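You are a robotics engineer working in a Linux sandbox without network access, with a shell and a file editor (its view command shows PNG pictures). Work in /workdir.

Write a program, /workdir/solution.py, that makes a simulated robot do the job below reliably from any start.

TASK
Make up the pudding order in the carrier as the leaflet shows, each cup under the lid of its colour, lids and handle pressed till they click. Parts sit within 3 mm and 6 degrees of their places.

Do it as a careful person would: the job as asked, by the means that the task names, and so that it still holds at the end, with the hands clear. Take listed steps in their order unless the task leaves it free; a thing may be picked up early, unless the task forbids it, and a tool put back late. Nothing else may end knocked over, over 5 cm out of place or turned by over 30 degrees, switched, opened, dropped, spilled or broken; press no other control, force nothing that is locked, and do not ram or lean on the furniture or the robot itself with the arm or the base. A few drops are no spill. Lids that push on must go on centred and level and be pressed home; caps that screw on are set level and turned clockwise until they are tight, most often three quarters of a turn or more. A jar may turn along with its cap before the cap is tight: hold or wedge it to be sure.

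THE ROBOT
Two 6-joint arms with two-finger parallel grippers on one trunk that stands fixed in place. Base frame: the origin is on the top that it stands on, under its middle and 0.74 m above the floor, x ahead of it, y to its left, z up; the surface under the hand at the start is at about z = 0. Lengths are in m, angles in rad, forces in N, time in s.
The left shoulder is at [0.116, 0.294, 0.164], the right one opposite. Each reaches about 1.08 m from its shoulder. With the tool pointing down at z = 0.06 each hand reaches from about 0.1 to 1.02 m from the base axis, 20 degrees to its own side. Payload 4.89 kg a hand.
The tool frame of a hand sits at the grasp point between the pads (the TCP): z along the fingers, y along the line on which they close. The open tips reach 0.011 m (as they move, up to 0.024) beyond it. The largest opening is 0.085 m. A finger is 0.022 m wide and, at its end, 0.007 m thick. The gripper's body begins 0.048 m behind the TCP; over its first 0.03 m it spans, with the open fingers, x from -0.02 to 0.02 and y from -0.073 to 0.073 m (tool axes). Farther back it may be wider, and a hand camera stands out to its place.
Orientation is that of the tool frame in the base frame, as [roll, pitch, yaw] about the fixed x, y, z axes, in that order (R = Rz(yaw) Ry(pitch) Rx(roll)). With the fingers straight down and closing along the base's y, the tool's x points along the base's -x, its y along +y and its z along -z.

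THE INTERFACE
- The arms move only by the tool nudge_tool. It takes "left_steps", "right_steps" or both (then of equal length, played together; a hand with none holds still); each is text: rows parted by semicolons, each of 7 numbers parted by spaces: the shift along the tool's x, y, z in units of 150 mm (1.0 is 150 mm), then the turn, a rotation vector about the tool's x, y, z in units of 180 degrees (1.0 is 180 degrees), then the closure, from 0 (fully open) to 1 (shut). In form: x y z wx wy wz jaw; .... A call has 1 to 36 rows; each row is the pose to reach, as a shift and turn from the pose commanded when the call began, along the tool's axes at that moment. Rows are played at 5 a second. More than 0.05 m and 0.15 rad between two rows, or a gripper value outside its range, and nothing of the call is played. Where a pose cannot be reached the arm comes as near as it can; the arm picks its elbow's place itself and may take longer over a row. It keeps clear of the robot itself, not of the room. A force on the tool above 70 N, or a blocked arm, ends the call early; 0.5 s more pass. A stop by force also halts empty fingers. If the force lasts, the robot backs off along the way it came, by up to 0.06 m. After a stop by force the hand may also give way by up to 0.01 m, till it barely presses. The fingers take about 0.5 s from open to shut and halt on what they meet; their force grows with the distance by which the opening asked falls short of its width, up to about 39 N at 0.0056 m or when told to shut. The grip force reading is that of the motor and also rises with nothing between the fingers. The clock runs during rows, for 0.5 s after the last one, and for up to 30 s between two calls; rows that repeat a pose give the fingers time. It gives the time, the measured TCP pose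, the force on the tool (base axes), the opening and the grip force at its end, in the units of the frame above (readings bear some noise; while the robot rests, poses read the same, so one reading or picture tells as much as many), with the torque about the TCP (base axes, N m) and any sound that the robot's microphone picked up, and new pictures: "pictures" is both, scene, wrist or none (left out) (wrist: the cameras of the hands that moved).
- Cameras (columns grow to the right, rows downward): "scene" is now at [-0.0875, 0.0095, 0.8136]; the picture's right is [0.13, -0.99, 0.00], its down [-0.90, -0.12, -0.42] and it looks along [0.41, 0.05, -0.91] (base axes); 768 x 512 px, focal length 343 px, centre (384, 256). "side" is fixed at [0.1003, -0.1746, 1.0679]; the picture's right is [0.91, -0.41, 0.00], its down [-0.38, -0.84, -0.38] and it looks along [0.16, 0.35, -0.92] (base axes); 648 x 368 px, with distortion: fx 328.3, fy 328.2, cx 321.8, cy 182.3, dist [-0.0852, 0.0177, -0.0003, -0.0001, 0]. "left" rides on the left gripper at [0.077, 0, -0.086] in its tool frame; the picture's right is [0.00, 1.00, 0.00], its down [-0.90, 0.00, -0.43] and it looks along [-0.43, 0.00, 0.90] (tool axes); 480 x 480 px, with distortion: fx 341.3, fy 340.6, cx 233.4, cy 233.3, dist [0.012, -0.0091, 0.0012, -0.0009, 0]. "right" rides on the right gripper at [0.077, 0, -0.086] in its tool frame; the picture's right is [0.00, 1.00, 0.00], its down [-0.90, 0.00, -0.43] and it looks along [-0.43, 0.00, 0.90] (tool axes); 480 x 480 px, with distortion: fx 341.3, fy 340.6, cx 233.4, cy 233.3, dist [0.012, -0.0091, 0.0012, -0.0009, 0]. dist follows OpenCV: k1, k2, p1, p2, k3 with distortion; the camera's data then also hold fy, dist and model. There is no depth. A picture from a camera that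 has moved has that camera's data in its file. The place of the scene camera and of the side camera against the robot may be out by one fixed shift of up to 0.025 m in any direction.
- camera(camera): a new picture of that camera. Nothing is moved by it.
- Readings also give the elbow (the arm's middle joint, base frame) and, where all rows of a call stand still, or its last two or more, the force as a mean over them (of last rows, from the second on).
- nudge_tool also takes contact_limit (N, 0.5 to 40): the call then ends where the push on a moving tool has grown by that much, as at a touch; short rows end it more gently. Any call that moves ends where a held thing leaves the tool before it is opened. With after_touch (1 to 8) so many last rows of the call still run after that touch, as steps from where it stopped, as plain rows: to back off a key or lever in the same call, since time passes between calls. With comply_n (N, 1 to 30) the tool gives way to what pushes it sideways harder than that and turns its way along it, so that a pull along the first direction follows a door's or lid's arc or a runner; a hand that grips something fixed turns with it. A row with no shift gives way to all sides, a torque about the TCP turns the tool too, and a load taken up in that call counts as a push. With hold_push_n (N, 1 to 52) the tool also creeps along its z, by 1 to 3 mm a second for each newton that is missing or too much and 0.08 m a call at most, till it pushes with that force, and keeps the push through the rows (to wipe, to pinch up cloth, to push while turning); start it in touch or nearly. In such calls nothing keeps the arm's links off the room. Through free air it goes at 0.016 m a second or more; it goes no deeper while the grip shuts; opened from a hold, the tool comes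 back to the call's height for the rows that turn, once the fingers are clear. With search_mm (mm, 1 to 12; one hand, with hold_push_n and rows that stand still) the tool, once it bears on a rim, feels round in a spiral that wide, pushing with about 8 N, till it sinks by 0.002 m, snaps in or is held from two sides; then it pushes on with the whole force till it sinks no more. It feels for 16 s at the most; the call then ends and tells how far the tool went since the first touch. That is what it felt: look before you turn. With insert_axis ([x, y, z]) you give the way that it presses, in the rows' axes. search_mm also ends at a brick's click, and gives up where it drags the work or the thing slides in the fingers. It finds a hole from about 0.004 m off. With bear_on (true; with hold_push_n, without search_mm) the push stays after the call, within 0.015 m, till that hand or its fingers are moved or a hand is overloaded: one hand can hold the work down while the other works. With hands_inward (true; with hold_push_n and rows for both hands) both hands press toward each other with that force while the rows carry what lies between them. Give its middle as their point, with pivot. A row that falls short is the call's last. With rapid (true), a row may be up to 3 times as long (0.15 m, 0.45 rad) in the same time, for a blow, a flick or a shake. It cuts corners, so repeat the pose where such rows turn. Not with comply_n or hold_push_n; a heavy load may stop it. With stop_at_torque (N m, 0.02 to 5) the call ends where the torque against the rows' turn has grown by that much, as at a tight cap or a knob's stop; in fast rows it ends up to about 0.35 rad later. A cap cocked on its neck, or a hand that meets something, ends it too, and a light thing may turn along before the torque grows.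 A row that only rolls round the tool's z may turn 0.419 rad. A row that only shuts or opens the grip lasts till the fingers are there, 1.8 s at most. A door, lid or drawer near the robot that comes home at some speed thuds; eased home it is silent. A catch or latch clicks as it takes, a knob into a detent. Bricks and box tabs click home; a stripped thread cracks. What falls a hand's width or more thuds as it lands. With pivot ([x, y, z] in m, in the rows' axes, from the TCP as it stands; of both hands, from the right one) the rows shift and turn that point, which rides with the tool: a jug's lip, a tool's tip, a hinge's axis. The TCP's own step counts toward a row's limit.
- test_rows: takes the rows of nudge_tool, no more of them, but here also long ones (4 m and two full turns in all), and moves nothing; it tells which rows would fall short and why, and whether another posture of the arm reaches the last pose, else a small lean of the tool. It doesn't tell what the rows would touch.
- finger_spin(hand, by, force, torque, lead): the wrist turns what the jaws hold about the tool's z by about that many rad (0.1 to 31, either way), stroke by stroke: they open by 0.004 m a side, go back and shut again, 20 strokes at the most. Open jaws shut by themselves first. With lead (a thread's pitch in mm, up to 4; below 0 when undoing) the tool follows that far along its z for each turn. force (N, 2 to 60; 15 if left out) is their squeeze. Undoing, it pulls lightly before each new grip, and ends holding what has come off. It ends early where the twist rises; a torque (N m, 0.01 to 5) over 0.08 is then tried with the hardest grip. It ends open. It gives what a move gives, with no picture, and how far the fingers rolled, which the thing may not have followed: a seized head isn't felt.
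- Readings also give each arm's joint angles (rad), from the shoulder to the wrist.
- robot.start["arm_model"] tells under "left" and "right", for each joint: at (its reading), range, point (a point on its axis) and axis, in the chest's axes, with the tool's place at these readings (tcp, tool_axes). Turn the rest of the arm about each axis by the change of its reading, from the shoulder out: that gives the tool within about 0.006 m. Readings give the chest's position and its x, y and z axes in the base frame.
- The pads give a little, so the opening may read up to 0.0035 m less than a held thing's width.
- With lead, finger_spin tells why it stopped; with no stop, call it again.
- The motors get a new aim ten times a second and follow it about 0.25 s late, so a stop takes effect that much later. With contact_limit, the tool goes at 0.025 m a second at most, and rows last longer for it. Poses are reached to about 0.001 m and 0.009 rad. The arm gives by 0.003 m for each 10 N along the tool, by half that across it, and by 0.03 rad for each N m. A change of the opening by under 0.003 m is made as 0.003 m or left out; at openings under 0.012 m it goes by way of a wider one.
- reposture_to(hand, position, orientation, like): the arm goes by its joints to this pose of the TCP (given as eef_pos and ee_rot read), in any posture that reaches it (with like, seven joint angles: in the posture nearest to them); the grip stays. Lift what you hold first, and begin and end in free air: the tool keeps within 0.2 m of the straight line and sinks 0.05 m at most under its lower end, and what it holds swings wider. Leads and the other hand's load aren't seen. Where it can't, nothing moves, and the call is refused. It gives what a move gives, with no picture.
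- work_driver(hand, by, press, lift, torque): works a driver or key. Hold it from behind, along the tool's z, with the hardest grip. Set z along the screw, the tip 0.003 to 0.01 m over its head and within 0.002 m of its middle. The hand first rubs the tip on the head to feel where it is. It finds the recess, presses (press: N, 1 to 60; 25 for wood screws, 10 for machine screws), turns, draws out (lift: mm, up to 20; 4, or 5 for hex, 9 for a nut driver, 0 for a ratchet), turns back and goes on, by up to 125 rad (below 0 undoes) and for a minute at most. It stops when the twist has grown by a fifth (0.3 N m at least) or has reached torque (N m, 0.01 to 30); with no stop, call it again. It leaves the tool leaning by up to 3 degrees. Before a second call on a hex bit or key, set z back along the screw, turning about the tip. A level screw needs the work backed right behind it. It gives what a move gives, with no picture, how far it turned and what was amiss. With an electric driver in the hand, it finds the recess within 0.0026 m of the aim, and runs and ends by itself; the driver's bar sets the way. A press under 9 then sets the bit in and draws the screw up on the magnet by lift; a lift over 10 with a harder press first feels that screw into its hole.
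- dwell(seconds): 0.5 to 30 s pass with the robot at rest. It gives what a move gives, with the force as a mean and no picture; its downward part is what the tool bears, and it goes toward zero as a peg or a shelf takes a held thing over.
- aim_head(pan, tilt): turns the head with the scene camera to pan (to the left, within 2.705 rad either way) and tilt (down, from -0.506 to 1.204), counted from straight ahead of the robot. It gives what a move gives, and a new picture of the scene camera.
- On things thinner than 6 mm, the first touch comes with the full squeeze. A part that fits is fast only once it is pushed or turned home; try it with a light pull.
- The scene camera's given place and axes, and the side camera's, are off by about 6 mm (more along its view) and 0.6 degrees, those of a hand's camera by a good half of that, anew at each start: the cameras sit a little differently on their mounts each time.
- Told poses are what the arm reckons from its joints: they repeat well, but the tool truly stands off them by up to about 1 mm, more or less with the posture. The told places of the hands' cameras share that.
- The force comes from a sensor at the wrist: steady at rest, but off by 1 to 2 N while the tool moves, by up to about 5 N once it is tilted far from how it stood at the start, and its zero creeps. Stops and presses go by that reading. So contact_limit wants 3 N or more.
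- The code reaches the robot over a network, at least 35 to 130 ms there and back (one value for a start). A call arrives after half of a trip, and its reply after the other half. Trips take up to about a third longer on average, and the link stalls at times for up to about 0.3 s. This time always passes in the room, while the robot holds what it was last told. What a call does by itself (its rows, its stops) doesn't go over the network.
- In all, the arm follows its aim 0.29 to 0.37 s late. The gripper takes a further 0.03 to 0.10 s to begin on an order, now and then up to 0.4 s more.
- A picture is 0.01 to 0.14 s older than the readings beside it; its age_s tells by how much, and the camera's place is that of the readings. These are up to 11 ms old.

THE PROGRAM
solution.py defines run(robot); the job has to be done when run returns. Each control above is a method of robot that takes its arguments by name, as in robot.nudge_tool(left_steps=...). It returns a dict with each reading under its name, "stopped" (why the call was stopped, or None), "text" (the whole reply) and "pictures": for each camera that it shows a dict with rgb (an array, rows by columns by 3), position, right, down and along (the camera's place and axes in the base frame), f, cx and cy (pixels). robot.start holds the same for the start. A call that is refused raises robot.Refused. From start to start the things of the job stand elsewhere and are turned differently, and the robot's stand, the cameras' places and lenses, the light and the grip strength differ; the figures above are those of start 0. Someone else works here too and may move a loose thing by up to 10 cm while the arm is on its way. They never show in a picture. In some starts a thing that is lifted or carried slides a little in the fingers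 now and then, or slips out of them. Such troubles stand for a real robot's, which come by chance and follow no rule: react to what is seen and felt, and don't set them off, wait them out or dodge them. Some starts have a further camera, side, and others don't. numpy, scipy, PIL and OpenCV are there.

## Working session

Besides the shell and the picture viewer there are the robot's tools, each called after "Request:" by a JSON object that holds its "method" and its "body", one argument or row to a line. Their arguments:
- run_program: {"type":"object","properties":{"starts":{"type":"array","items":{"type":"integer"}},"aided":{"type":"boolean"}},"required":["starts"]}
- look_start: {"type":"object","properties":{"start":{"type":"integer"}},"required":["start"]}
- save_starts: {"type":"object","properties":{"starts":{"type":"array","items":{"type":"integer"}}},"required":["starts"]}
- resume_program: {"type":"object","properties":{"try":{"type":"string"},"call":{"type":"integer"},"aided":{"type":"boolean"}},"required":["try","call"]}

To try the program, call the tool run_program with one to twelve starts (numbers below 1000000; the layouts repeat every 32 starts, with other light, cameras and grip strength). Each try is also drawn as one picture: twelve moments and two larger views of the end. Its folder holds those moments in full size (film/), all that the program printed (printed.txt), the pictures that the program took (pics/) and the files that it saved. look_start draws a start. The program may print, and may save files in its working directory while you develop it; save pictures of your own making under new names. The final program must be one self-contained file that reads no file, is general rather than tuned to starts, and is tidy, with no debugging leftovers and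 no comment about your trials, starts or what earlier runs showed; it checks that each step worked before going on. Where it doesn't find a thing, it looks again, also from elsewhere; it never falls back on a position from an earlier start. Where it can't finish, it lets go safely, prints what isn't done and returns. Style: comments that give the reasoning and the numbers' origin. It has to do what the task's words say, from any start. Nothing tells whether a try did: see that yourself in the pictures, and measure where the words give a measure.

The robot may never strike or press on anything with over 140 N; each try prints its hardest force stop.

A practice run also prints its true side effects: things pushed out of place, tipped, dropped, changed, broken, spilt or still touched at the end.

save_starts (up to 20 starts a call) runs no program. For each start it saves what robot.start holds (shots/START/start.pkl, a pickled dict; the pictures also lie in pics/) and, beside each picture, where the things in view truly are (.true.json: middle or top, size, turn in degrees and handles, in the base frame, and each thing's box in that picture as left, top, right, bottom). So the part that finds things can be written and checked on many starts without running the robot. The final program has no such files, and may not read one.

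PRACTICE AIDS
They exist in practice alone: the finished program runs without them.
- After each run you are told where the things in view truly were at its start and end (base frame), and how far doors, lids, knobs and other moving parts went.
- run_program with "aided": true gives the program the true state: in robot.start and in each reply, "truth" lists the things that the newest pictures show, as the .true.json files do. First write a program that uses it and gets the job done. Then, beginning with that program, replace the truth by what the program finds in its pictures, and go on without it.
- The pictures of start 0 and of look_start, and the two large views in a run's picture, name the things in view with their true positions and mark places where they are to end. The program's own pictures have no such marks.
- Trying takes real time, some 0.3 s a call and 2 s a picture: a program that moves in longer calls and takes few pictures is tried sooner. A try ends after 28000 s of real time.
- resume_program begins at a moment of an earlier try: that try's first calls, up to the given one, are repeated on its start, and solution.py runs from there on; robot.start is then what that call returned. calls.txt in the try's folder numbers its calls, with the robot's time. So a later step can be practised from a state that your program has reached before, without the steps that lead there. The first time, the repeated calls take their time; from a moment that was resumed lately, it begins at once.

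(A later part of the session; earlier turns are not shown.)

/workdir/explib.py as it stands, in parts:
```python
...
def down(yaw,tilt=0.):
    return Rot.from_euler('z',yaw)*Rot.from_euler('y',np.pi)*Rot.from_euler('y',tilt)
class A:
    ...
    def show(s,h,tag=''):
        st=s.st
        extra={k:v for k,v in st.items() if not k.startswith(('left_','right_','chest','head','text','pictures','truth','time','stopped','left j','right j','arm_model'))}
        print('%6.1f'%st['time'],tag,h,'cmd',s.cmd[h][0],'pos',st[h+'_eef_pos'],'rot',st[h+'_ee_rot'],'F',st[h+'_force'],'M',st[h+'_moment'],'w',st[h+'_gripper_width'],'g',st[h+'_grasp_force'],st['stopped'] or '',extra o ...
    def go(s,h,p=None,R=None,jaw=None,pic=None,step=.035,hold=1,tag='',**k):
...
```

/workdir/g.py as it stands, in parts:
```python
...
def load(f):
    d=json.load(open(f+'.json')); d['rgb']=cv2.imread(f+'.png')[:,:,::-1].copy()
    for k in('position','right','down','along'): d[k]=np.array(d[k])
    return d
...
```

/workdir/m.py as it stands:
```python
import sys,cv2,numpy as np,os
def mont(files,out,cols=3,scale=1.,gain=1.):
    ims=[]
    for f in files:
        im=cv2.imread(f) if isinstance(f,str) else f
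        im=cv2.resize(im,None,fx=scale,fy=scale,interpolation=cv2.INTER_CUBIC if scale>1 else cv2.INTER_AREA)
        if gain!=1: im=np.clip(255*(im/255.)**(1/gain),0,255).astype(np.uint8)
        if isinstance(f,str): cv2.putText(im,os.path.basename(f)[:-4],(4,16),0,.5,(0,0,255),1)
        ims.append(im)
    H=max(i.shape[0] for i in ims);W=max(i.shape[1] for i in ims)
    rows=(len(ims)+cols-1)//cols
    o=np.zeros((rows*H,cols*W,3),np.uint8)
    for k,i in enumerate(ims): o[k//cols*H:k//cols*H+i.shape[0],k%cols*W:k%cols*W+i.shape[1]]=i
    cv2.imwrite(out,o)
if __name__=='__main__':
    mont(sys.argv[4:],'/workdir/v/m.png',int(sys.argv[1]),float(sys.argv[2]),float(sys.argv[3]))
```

View /workdir/v/m.png

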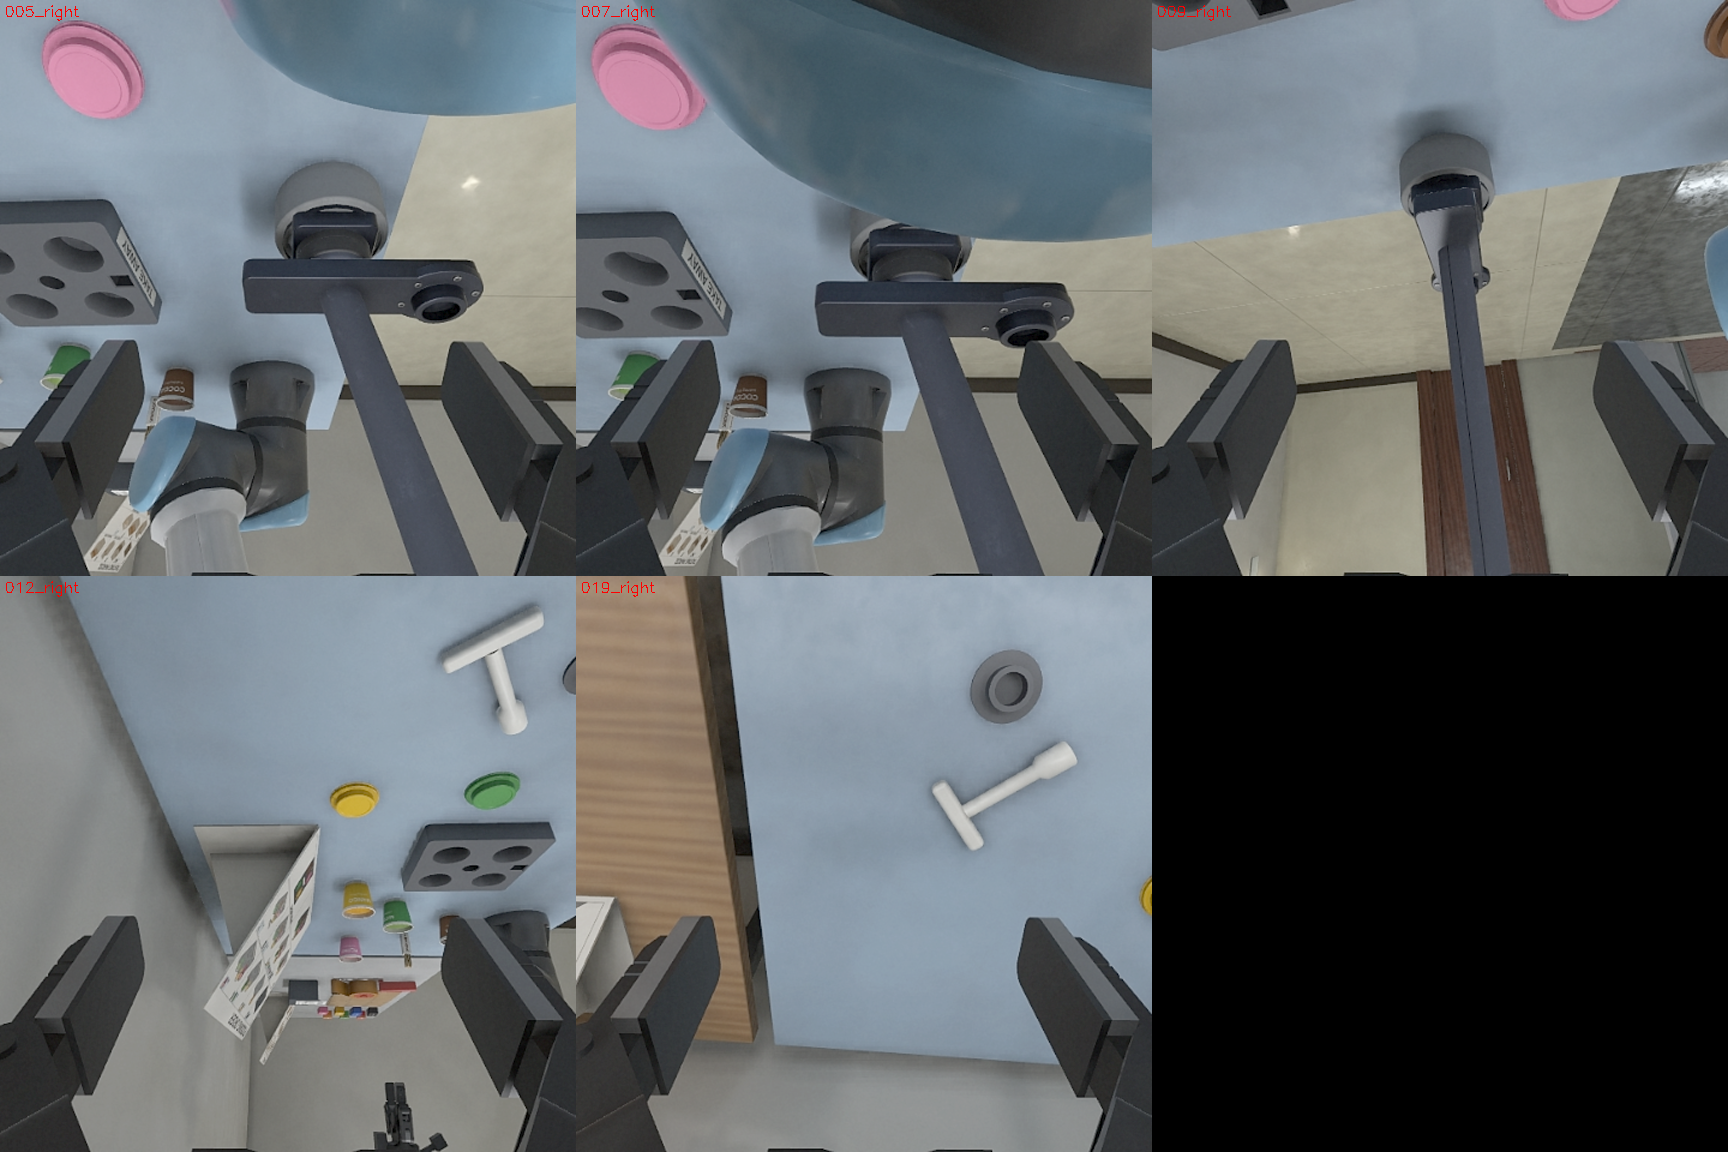

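```bash
cd /workdir; python3 m.py 4 1 1.3 $(ls runs/005_start12/pics/*t.png | tail -n +3 | head -12)
```

```text
(no output)
```

View /workdir/v/m.png

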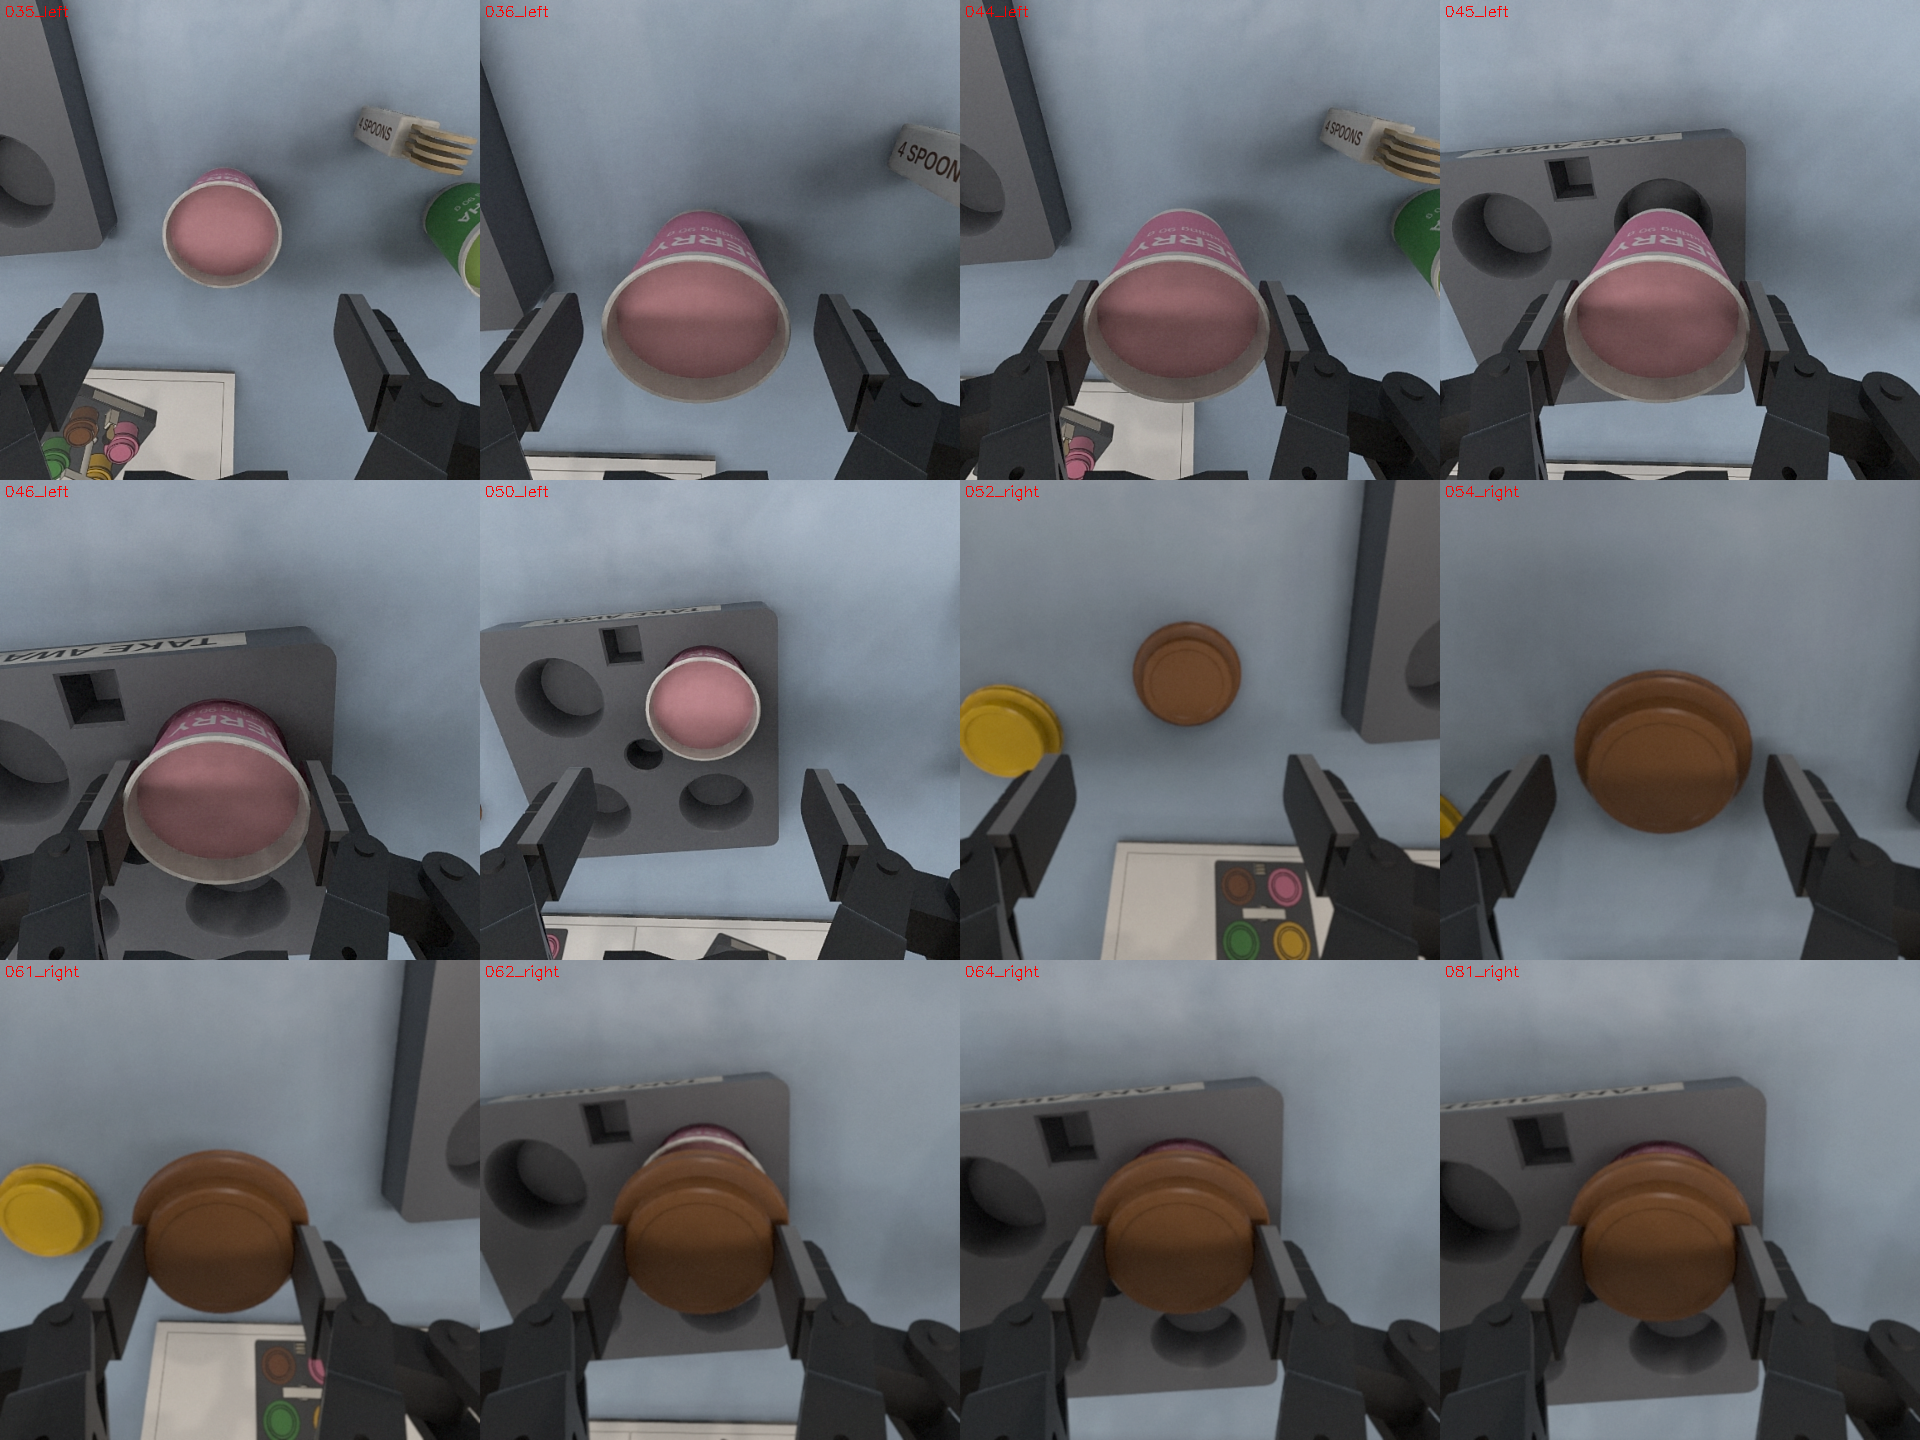

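```bash
cd /workdir; mkdir -p parts; cat > parts/a_geo.py <<'E'
import itertools

import cv2
import numpy as np
from scipy.spatial.transform import Rotation

PI = np.pi
HANDS = ("left", "right")


# ----------------------------------------------------------------------------
# Poses: 4 x 4 matrices, singly or in stacks
# ----------------------------------------------------------------------------

def shift(x=0.0, y=0.0, z=0.0):
    x, y, z = np.broadcast_arrays(x, y, z)
    pose = np.tile(np.eye(4), x.shape + (1, 1))
    pose[..., :3, 3] = np.stack([x, y, z], -1)
    return pose


def turn(axis, angle):
    i, j = {"x": (1, 2), "y": (2, 0), "z": (0, 1)}[axis]
    pose = np.tile(np.eye(4), np.shape(angle) + (1, 1))
    pose[..., i, i] = pose[..., j, j] = np.cos(angle)
    pose[..., j, i] = np.sin(angle)
    pose[..., i, j] = -np.sin(angle)
    return pose


def from_vector(vector):
    """The pose of a shift (first three numbers) and a rotation vector (last three)."""
    pose = shift(*vector[:3])
    pose[:3, :3] = Rotation.from_rotvec(vector[3:]).as_matrix()
    return pose


def to_vector(pose):
    return np.concatenate([pose[..., :3, 3], Rotation.from_matrix(pose[..., :3, :3]).as_rotvec()], -1)


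def inverse(pose):
    return np.linalg.inv(pose)


def apply(pose, points):
    return points @ np.swapaxes(pose[..., :3, :3], -1, -2) + pose[..., None, :3, 3]


def norm(vectors):
    return np.sqrt(np.sum(np.square(vectors), -1))


def unit(vectors):
    return vectors / np.maximum(norm(vectors), 1e-12)[..., None]


def wrap(angle, period=2 * PI):
    return (angle + period / 2) % period - period / 2


def heading(pose):
    return np.arctan2(pose[..., 1, 0], pose[..., 0, 0])


def slant(pose):
    """The angle between a thing's own z axis and the vertical."""
    return np.arccos(np.clip(pose[..., 2, 2], -1, 1))


def downward(yaw=0.0, lean=0.0):
    """Fingers down. At yaw 0 the camera is on the robot's side; a positive lean raises it."""
    return turn("z", yaw) @ turn("y", PI + np.asarray(lean))


def segment_distance(points, start, end):
    along = end - start
    share = np.sum((points - start) * along, -1) / np.maximum(np.sum(along * along, -1), 1e-12)
    return norm(points - start - np.clip(share, 0, 1)[..., None] * along)


# ----------------------------------------------------------------------------
# The robot's shape and kinematics
# ----------------------------------------------------------------------------

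# Link lengths as robot.start["arm_model"] gives them: upper arm, forearm, the wrist's offset
# to the side, the link between the wrist's axes, and from there to the grasp point.
UPPER_ARM, FOREARM, WRIST_SIDE, WRIST_LINK, TOOL_LENGTH = 0.425, 0.392, 0.134, 0.1, 0.242
FULL_OPENING = 0.085
MIRROR = np.diag([1.0, -1.0, 1.0, 1.0])

# The post of the head as capsules (start, end, radius): foot, plate and pole.
HEAD_POST = [(np.array(start), np.array(end), radius) for start, end, radius in (
    ((0.0, 0.0, 0.0), (0.0, 0.0, 0.08), 0.047),
    ((0.045, 0.0, 0.125), (-0.09, 0.0, 0.125), 0.03),
    ((-0.01, 0.0, 0.13), (-0.12, 0.0, 0.8), 0.025))]


def tip_reach(opening):
    """How far the tips stand beyond the grasp point: they swing on a 57 mm link."""
    return np.sqrt(0.057 ** 2 - (opening / 2 - 0.0055) ** 2) - 0.0325


def hand_balls(opening):
    """The gripper as balls (x, y, z, radius) in the tool frame, measured from side views."""
    inner, tip = opening / 2, tip_reach(opening)
    knuckle = np.array([0.0, 0.06, -0.072 - 0.3 * opening])
    joint = np.array([0.0, inner + 0.017, tip - 0.051])
    finger = [(x, inner + 0.0035, tip - 0.004, 0.004) for x in (-0.007, 0.0, 0.007)]
    finger += [(x, inner + 0.0065, tip - back, 0.0065)
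               for x in (-0.005, 0.005) for back in (0.012, 0.022, 0.032)]
    finger += [(*(joint + share * (knuckle - joint)), 0.013) for share in (0, 0.33, 0.67, 1)]
    finger += [(0.0, inner / 2 + 0.013, tip / 2 - 0.06, 0.018), (0.0, 0.022, -0.075, 0.024)]
    finger = np.array(finger)
    body = [(0, 0, -0.115, 0.041), (0, 0, -0.145, 0.041),
            (0.083, 0, -0.099, 0.021), (0.055, 0, -0.112, 0.013),      # camera and its stalk
            (-0.042, 0, -0.097, 0.023), (-0.042, 0, -0.112, 0.023)]    # box at the back
    return np.vstack([finger, finger * [1, -1, 1, 1], body])


class Kinematics:
    """One arm in its usual posture: elbow up, wrist outward. The left mirrors the right."""

    def __init__(self, start, hand):
        model = start["arm_model"][hand]
        self.shoulder = np.array(start["chest position"]) + model["point"][0]
        self.limits = np.delete(np.array(model["range"]), 2, 0)
        self.side = 1.0 if hand == "right" else -1.0

    def solve(self, tool):
        """Joint angles for tool poses, and each pose's distance (rad) from the joints' ends."""
        local = shift(*-self.shoulder) @ tool
        if self.side < 0:
            local = MIRROR @ local @ MIRROR
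        wrist = local[..., :3, 3] - TOOL_LENGTH * local[..., :3, 2]
        out = np.sqrt(np.maximum(wrist[..., 0] ** 2 + wrist[..., 1] ** 2 - WRIST_SIDE ** 2, 1e-9))
        swing = wrap(np.arctan2(wrist[..., 1], wrist[..., 0]) - np.arctan2(WRIST_SIDE, out))
        rest = turn("z", -swing) @ local @ turn("y", PI)
        pitch = np.arctan2(rest[..., 0, 2], rest[..., 2, 2])
        sideways = np.arcsin(np.clip(-rest[..., 1, 2], -1, 1))
        roll = -np.arctan2(rest[..., 1, 0], rest[..., 1, 1])
        ahead = out - WRIST_LINK * np.cos(pitch)
        up = wrist[..., 2] + WRIST_LINK * np.sin(pitch)
        elbow = np.arccos(np.clip((ahead ** 2 + up ** 2 - UPPER_ARM ** 2 - FOREARM ** 2)
                                  / (2 * UPPER_ARM * FOREARM), -1, 1))
        lift = np.arctan2(ahead, up) - np.arctan2(FOREARM * np.sin(elbow),
                                                  UPPER_ARM + FOREARM * np.cos(elbow))
        joints = np.stack([swing, lift, elbow, lift + elbow - pitch, PI / 2 - sideways, roll], -1)
        slack = np.minimum(joints - self.limits[:, 0], self.limits[:, 1] - joints).min(-1)
        # The singular postures count as ends too: wrist stretched, wrist over the base, arm straight.
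        slack = np.minimum.reduce([slack, 1.25 - np.abs(sideways), 4 * (out - 0.05), elbow - 0.2])
        return joints, slack

    def links(self, joints):
        """Capsules (start, end, radius) from the pedestal out to the flange."""
        swing, lift, elbow, bend, twist, _ = np.moveaxis(joints, -1, 0)
        zero = np.zeros_like(swing)
        forward = np.stack([np.cos(swing), self.side * np.sin(swing), zero], -1)
        inward = np.stack([-np.sin(swing), self.side * np.cos(swing), zero], -1)
        up = np.stack([zero, zero, zero + 1], -1)

        def direction(angle):
            return np.sin(angle)[..., None] * forward + np.cos(angle)[..., None] * up

        pitch = lift + elbow - bend
        base = self.shoulder + 0 * up
        at_elbow = base + UPPER_ARM * direction(lift)
        at_wrist = at_elbow + FOREARM * direction(lift + elbow)
        first = at_wrist + WRIST_SIDE * inward
        second = first + WRIST_LINK * direction(pitch + PI / 2)
        along = np.cos(twist)[..., None] * inward - np.sin(twist)[..., None] * direction(pitch)
        return [(base - 0.164 * up, base - 0.1 * up, 0.075),
                (base - 0.1 * up, base + 0.02 * up, 0.06),
                (base + 0.04 * inward, base + 0.158 * inward, 0.06),
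                (base + 0.138 * inward, at_elbow + 0.138 * inward, 0.05),
                (at_elbow + 0.027 * inward, at_elbow + 0.147 * inward, 0.058),
                (at_elbow + 0.007 * inward, at_wrist + 0.007 * inward, 0.04),
                (at_wrist - 0.013 * inward, first, 0.042),
                (first - 0.1 * (second - first), second, 0.042),
                (second - 0.02 * along, second + 0.08 * along, 0.042)]
E
cat > e4.py <<'E'
def rowsfor(a,h,poses):
    p0,R0=a.cmd[h]; T0=shift(*p0); T0[:3,:3]=R0.as_matrix()
    V=to_vector(inverse(T0)@poses)/np.array([.15]*3+[np.pi]*3)
    return ';'.join(' '.join('%.5f'%x for x in list(v)+[0]) for v in V)
def run(robot):
    a=A(robot); rng=np.random.default_rng(0); out=[]
    K={h:Kinematics(robot.start,h) for h in HANDS}
    for h in HANDS:
        p0,R0=a.pose(h); T0=shift(*p0); T0[:3,:3]=R0.as_matrix()
        print(K[h].solve(T0),robot.start[h+'_joint angles'])
    for other,home,yaw,kind in (([.2,.85,.4],[.35,-.2,.3],0,'own'),([.2,.85,.4],[.3,-.2,.3],-2,'own'),([.2,.85,.4],[.3,-.15,.3],1.2,'post'),([.2,.85,.4],[.3,0,.3],0,'far'),([.35,.1,.25],[.35,-.25,.25],0,'other'),([.35,.1,.25],[.35,-.25,.25],-1.6,'other')):
        a.go('right',[.35,-.25,.3],down(0))
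        a.go('left',other,down(1.1 if other[1]>.5 else 0))
        a.go('right',home,down(yaw))
        for i in range(90):
            if kind=='own':
                an=rng.uniform(-1,1.7);p=np.array([.06+.12*np.cos(an),-.42+.12*np.sin(an),rng.uniform(.02,.3)])
            elif kind=='post': p=np.array([rng.uniform(-.05,.06),rng.uniform(-.1,.15),rng.uniform(.02,.3)])
            elif kind=='far': p=np.array([rng.uniform(0,.2),rng.uniform(.25,.45),rng.uniform(.02,.2)])
            else: p=np.array(other)+rng.uniform(-.08,.08,3)
            y1=yaw+rng.uniform(-1.5,1.5); l1=rng.choice([0,rng.uniform(-.6,.6)])
            t=np.linspace(.3,1,36)
            P=np.array(home)+t[:,None]*(p-np.array(home))
            poses=shift(*P.T)@downward(yaw+t*(y1-yaw),t*l1)
            r=robot.test_rows(right_steps=rowsfor(a,'right',poses))
            out.append((kind,poses,r['text'],a.st['left_joint angles'],a.st['left_eef_pos'],a.st['left_ee_rot']))
    pickle.dump((out,{k:v for k,v in robot.start.items() if k!='pictures'}),open('log.pkl','wb'))
E
cat parts/a_geo.py explib.py e4.py > solution.py
```

```text
(no output)
```

Request:
{"method": "run_program", "body": {
  "starts": [23]
}}

```text
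start 23: the program ran to its end; ended at 96 s after 558 calls; force stops 0; side effects: none; picture: runs/008_start23/film.png
truly, at the start (base frame, m): cup carrier middle [0.293, 0.091, 0.015], turned -87.0 degrees; mango pudding cup middle [0.46, 0.222, 0.03], turned 91.0 degrees; matcha pudding cup middle [0.363, 0.308, 0.03], turned -17.0 degrees; berry pudding cup middle [0.426, 0.556, 0.03], turned -76.0 degrees; cocoa pudding cup middle [0.217, 0.39, 0.03], turned -82.0 degrees; spoon pack middle [0.288, 0.52, 0.044], turned -88.0 degrees; yellow pudding lid middle [0.507, -0.061, 0.008], turned 95.0 degrees; green pudding lid middle [0.329, -0.082, 0.008], turned 169.0 degrees; pink pudding lid middle [0.176, -0.124, 0.008], turned 149.0 degrees; brown pudding lid middle [0.115, -0.259, 0.008], turned 170.0 degrees; carrier handle middle [0.397, -0.252, 0.011], turned 36.0 degrees; order leaflet middle [0.64, 0.217, 0.133], turned -89.0 degrees; handle holder middle [0.31, -0.265, 0.01], turned 90.0 degrees
truly, at the end (base frame, m): cup carrier middle [0.293, 0.091, 0.015], turned -87.0 degrees; mango pudding cup middle [0.46, 0.222, 0.03], turned 91.0 degrees; matcha pudding cup middle [0.363, 0.308, 0.03], turned -17.0 degrees; berry pudding cup middle [0.426, 0.556, 0.03], turned -76.0 degrees; cocoa pudding cup middle [0.217, 0.39, 0.03], turned -82.0 degrees; spoon pack middle [0.288, 0.52, 0.044], turned -88.0 degrees; yellow pudding lid middle [0.507, -0.061, 0.008], turned 95.0 degrees; green pudding lid middle [0.329, -0.082, 0.008], turned 169.0 degrees; pink pudding lid middle [0.176, -0.124, 0.008], turned 149.0 degrees; brown pudding lid middle [0.115, -0.259, 0.008], turned 170.0 degrees; carrier handle middle [0.397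, -0.252, 0.011], turned 36.0 degrees; handle holder middle [0.31, -0.265, 0.01], turned 90.0 degrees; order leaflet middle [0.64, 0.217, 0.133], turned -89.0 degrees
2  0.85 0.4 ] pos [0.1998, 0.8499, 0.4] rot [3.141, 0.002, -2.044] F [-0.6, -0.6, -0.2] M [0.09, -0.11, -0.01] w 0.0853 g 0.1  
   8.2  right cmd [ 0.35 -0.2   0.3 ] pos [0.3499, -0.2001, 0.2997] rot [-3.14, 0.0, 3.141] F [0.1, 0.1, 0.3] M [-0.02, 0.0, 0.02] w 0.0853 g 0.0  
  18.1  right cmd [ 0.35 -0.25  0.3 ] pos [0.35, -0.2501, 0.3] rot [3.142, -0.002, 3.141] F [0.3, 0.7, -0.5] M [-0.09, 0.04, 0.02] w 0.0853 g 0.1  
  19.2  left cmd [0.2  0.85 0.4 ] pos [0.1998, 0.85, 0.4] rot [3.139, 0.002, -2.044] F [-0.5, -0.6, -0.1] M [0.09, -0.1, 0.0] w 0.0853 g 0.0  
  23.4  right cmd [ 0.3 -0.2  0.3] pos [0.3001, -0.1996, 0.2996] rot [3.14, 0.002, 1.145] F [1.2, -0.2, 0.1] M [0.04, 0.15, 0.01] w 0.0853 g 0.1  
  36.0  right cmd [ 0.35 -0.25  0.3 ] pos [0.3497, -0.2499, 0.3004] rot [3.138, -0.002, 3.138] F [-0.2, 0.1, -0.3] M [-0.02, -0.03, 0.01] w 0.0853 g 0.0  
  37.2  left cmd [0.2  0.85 0.4 ] pos [0.1997, 0.85, 0.4] rot [3.139, 0.002, -2.044] F [-0.5, -0.9, -0.4] M [0.13, -0.09, -0.01] w 0.0853 g 0.1  
  40.1  right cmd [ 0.3  -0.15  0.3 ] pos [0.3001, -0.1499, 0.2996] rot [-3.14, 0.0, -1.939] F [0.5, 0.3, -0.4] M [-0.04, 0.05, 0.02] w 0.0853 g 0.1  
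  51.6  right cmd [ 0.35 -0.25  0.3 ] pos [0.3499, -0.25, 0.2998] rot [3.141, 0.002, 3.141] F [0.1, 0.2, -0.2] M [-0.04, 0.0, 0.01] w 0.0853 g 0.1  
  52.7  left cmd [0.2  0.85 0.4 ] pos [0.1997, 0.85, 0.4] rot [3.139, 0.002, -2.044] F [-0.5, -0.4, -0.4] M [0.06, -0.1, -0.01] w 0.0853 g 0.0  
  55.3  right cmd [0.3 0.  0.3] pos [0.2999, -0.0005, 0.2993] rot [-3.14, 0.002, -3.14] F [0.2, 0.2, 0.1] M [-0.04, 0.01, 0.02] w 0.0853 g 0.0  
  66.3  right cmd [ 0.35 -0.25  0.3 ] pos [0.3495, -0.2497, 0.2999] rot [3.14, 0.002, -3.14] F [0.6, 0.8, 0.2] M [-0.12, 0.07, 0.0] w 0.0853 g 0.1  
  71.9  left cmd [0.35 0.1  0.25] pos [0.3496, 0.0999, 0.2498] rot [3.138, 0.0, 3.14] F [-0.6, -0.1, -0.1] M [-0.01, -0.09, -0.02] w 0.0853 g 0.1  
  73.2  right cmd [ 0.35 -0.25  0.25] pos [0.3501, -0.2503, 0.25] rot [3.141, 0.002, -3.14] F [-0.1, 0.2, 0.4] M [-0.03, -0.02, 0.02] w 0.0853 g 0.2  
  83.1  right cmd [ 0.35 -0.25  0.3 ] pos [0.3501, -0.2503, 0.2999] rot [3.141, 0.002, -3.14] F [0.0, 0.0, -0.3] M [0.0, -0.01, -0.01] w 0.0853 g 0.0  
  84.2  left cmd [0.35 0.1  0.25] pos [0.3498, 0.1001, 0.2497] rot [3.14, 0.0, 3.14] F [-0.3, 0.1, -0.3] M [-0.02, -0.05, -0.01] w 0.0853 g 0.1  
  87.8  right cmd [ 0.35 -0.25  0.25] pos [0.3503, -0.2501, 0.2498] rot [-3.14, 0.003, 1.546] F [0.1, -0.1, 0.2] M [0.0, 0.0, 0.02] w 0.0853 g 0.0
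```

```bash
cd /workdir; head -3 runs/008_start23/printed.txt | cut -c1-200; cat > an4.py <<'E'
import pickle,re,sys,collections
exec(open('parts/a_geo.py').read())
np.set_printoptions(precision=3,suppress=True,linewidth=160)
out,start=pickle.load(open('runs/008_start23/log.pkl','rb'))
K={h:Kinematics(start,h) for h in HANDS}
def balls(h,T):
    q,s=K[h].solve(T);L=K[h].links(q)
    hb=hand_balls(.085);B=np.hstack([apply(T,hb[:,:3]),hb[:,3:]]);names=['hand']*len(B)
    names[-4]=names[-3]='cam'
    for i in (5,6,7,8,4,3):
        a,b,r=L[i];n=int(norm(b-a)/.02)+2
        B=np.vstack([B,np.hstack([np.linspace(a,b,n),np.full((n,1),r)])]);names+=['L%d'%i]*n
    return B,np.array(names),L,q,s
res=collections.defaultdict(list)
for kind,poses,text,lq,lp,lr in out:
    m=re.search(r'\(row (\d+): ([^;]*);',text)
    if not m: k=35;why='ok'
    else: k=int(m.group(1))-1;why=m.group(2)
    B,names,L,q,s=balls('right',poses[k])
    TL=shift(*lp);TL[:3,:3]=Rotation.from_euler('xyz',lr).as_matrix()
    B2,n2,L2,_,_=balls('left',TL)
    c=[]
    def add(sel,cap,tag):
        d=segment_distance(B[sel,:3],cap[0],cap[1])-cap[2]-B[sel,3];i=d.argmin();c.append((d[i],names[sel][i]+'-'+tag))
    for j in (0,1,2,3): add(np.isin(names,['hand','cam','L6','L7','L8']),L[j],'own%d'%j)
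    add(np.isin(names,['hand','cam']),L[5],'own5')
    for j,cap in enumerate(HEAD_POST): add(names!='',cap,'post%d'%j)
    for j,cap in enumerate(L2): add(names!='',cap,'oth%d'%j)
    for b,n in zip(B2,n2):
        if n in('hand','cam'): add(names!='',(b[:3],b[:3],b[3]),'oth'+n)
    d,t=min(c)
    res[why,t].append((d,s))
for k in sorted(res):
    v=np.array(res[k]);print(k,len(v),'dist mm',np.round(np.percentile(v[:,0],[0,25,50,75,100])*1000),'slack',v[:,1].min().round(2),v[:,1].max().round(2))
E
python3 an4.py
```

```text
(array([-0.0958, -0.0312,  1.6303,  1.5991,  1.5712, -0.0954]), np.float64(1.23200856792467)) [-0.096, -0.031, 0.0, 1.63, 1.599, 1.571, -0.096]
(array([0.3033, 0.1551, 1.59  , 1.7427, 1.5717, 0.3039]), np.float64(1.2490789131634032)) [0.304, 0.155, 0.0, 1.59, 1.744, 1.571, 0.304]
   2.3  right cmd [ 0.35 -0.25  0.3 ] pos [0.3504, -0.25, 0.2994] rot [3.142, 0.0, 3.141] F [0.3, 0.2, -0.1] M [-0.02, 0.05, 0.01] w 0.0853 g 0.1  
('joint 6 at its end (1 is at the shoulder)', 'cam-othhand') 9 dist mm [-25. -14.   4.  22.  26.] slack -0.06 -0.03
('joint 6 at its end (1 is at the shoulder)', 'hand-othhand') 9 dist mm [-30. -22. -14.  -0.  26.] slack -0.06 -0.03
('joint 6 at its end (1 is at the shoulder)', 'hand-own2') 1 dist mm [76. 76. 76. 76. 76.] slack -0.06 -0.06
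('ok', 'L4-post2') 3 dist mm [15. 19. 22. 37. 52.] slack 0.23 0.45
('ok', 'L7-post2') 8 dist mm [-12.  -5.  -3.   2.  44.] slack 0.87 1.25
('ok', 'L8-othhand') 1 dist mm [-22. -22. -22. -22. -22.] slack 0.82 0.82
('ok', 'cam-oth3') 1 dist mm [15. 15. 15. 15. 15.] slack 0.87 0.87
('ok', 'cam-othhand') 7 dist mm [-51. -34. -19. -14.  15.] slack 0.15 1.25
('ok', 'cam-post2') 4 dist mm [-1.  1.  7. 19. 41.] slack 0.88 1.15
('ok', 'hand-oth1') 6 dist mm [25. 30. 44. 53. 60.] slack 0.4 1.25
('ok', 'hand-oth2') 3 dist mm [15. 24. 34. 50. 66.] slack 0.49 1.25
('ok', 'hand-oth3') 2 dist mm [32. 36. 39. 43. 47.] slack 1.05 1.2
('ok', 'hand-oth8') 1 dist mm [-21. -21. -21. -21. -21.] slack 1.25 1.25
('ok', 'hand-othcam') 2 dist mm [-11.  -7.  -3.   1.   5.] slack 0.75 0.92
('ok', 'hand-othhand') 16 dist mm [-37. -28. -15. -11.   6.] slack 0.29 1.1
('ok', 'hand-own2') 8 dist mm [18. 37. 43. 66. 69.] slack 0.22 0.61
('ok', 'hand-post0') 1 dist mm [40. 40. 40. 40. 40.] slack 1.0 1.0
('ok', 'hand-post1') 1 dist mm [59. 59. 59. 59. 59.] slack 0.16 0.16
('ok', 'hand-post2') 19 dist mm [-11.   3.  14.  22.  57.] slack 0.25 0.86
("the arm can't take that pose from this posture", 'L4-post2') 3 dist mm [-11.  -3.   6.   7.   9.] slack -0.2 -0.2
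("the arm can't take that pose from this posture", 'hand-own2') 6 dist mm [23. 27. 32. 38. 39.] slack -0.2 -0.2
("the arm can't take that pose from this posture", 'hand-own3') 2 dist mm [28. 33. 39. 45. 50.] slack -0.2 -0.2
('the arm would meet the other arm', 'L8-oth3') 11 dist mm [-3.  8. 16. 21. 26.] slack 1.06 1.15
('the arm would meet the other arm', 'L8-oth8') 3 dist mm [-13. -12. -11.  -9.  -8.] slack 0.62 1.2
('the arm would meet the other arm', 'L8-othcam') 2 dist mm [-38. -35. -32. -29. -25.] slack 0.91 1.01
('the arm would meet the other arm', 'L8-othhand') 5 dist mm [-35. -28. -17. -16. -10.] slack 0.22 1.19
('the arm would meet the other arm', 'cam-oth1') 5 dist mm [ 7.  9. 10. 12. 17.] slack 0.55 1.03
('the arm would meet the other arm', 'cam-oth2') 3 dist mm [ 4.  6.  7.  8. 10.] slack 0.76 1.07
('the arm would meet the other arm', 'cam-oth3') 1 dist mm [21. 21. 21. 21. 21.] slack 0.92 0.92
('the arm would meet the other arm', 'cam-oth8') 4 dist mm [-36. -28. -22. -18. -18.] slack 0.08 1.04
('the arm would meet the other arm', 'cam-othcam') 2 dist mm [-21. -19. -17. -15. -13.] slack 0.95 1.07
('the arm would meet the other arm', 'cam-othhand') 28 dist mm [-51. -38. -31. -22. -14.] slack -0.0 1.25
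('the arm would meet the other arm', 'hand-oth0') 1 dist mm [14. 14. 14. 14. 14.] slack 0.98 0.98
('the arm would meet the other arm', 'hand-oth1') 8 dist mm [13. 19. 21. 23. 24.] slack 0.88 1.2
('the arm would meet the other arm', 'hand-oth2') 19 dist mm [ 5. 18. 20. 22. 26.] slack 0.82 1.25
('the arm would meet the other arm', 'hand-oth3') 24 dist mm [ 0. 14. 20. 27. 29.] slack 0.7 1.21
('the arm would meet the other arm', 'hand-oth8') 1 dist mm [-26. -26. -26. -26. -26.] slack 0.95 0.95
('the arm would meet the other arm', 'hand-othcam') 3 dist mm [-46. -42. -37. -29. -20.] slack 1.03 1.03
('the arm would meet the other arm', 'hand-othhand') 87 dist mm [-41. -34. -27. -20. -11.] slack 0.02 1.23
("the arm would meet the robot's body", 'L4-post2') 38 dist mm [-56.  -7.   9.  15.  22.] slack -0.1 0.39
("the arm would meet the robot's body", 'L7-post2') 5 dist mm [-31. -30. -25. -24. -13.] slack 0.71 0.99
("the arm would meet the robot's body", 'L8-post2') 4 dist mm [-26. -26. -24. -22. -22.] slack 0.58 0.78
("the arm would meet the robot's body", 'cam-own2') 12 dist mm [ 7.  9. 12. 15. 26.] slack 0.02 0.28
("the arm would meet the robot's body", 'cam-post2') 15 dist mm [-25. -22. -20. -19. -11.] slack 0.68 0.96
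("the arm would meet the robot's body", 'hand-oth0') 4 dist mm [ 9. 12. 14. 19. 28.] slack 0.82 1.25
("the arm would meet the robot's body", 'hand-oth2') 1 dist mm [13. 13. 13. 13. 13.] slack 0.98 0.98
("the arm would meet the robot's body", 'hand-own2') 105 dist mm [-2. 16. 20. 22. 27.] slack -0.2 0.54
("the arm would meet the robot's body", 'hand-own3') 2 dist mm [23. 23. 23. 23. 24.] slack 0.11 0.24
("the arm would meet the robot's body", 'hand-post0') 1 dist mm [-14. -14. -14. -14. -14.] slack 0.17 0.17
("the arm would meet the robot's body", 'hand-post1') 12 dist mm [-41. -29. -23. -19. -13.] slack 0.34 0.8
("the arm would meet the robot's body", 'hand-post2') 21 dist mm [-24. -18. -12.  -9.  -3.] slack 0.35 1.08
```

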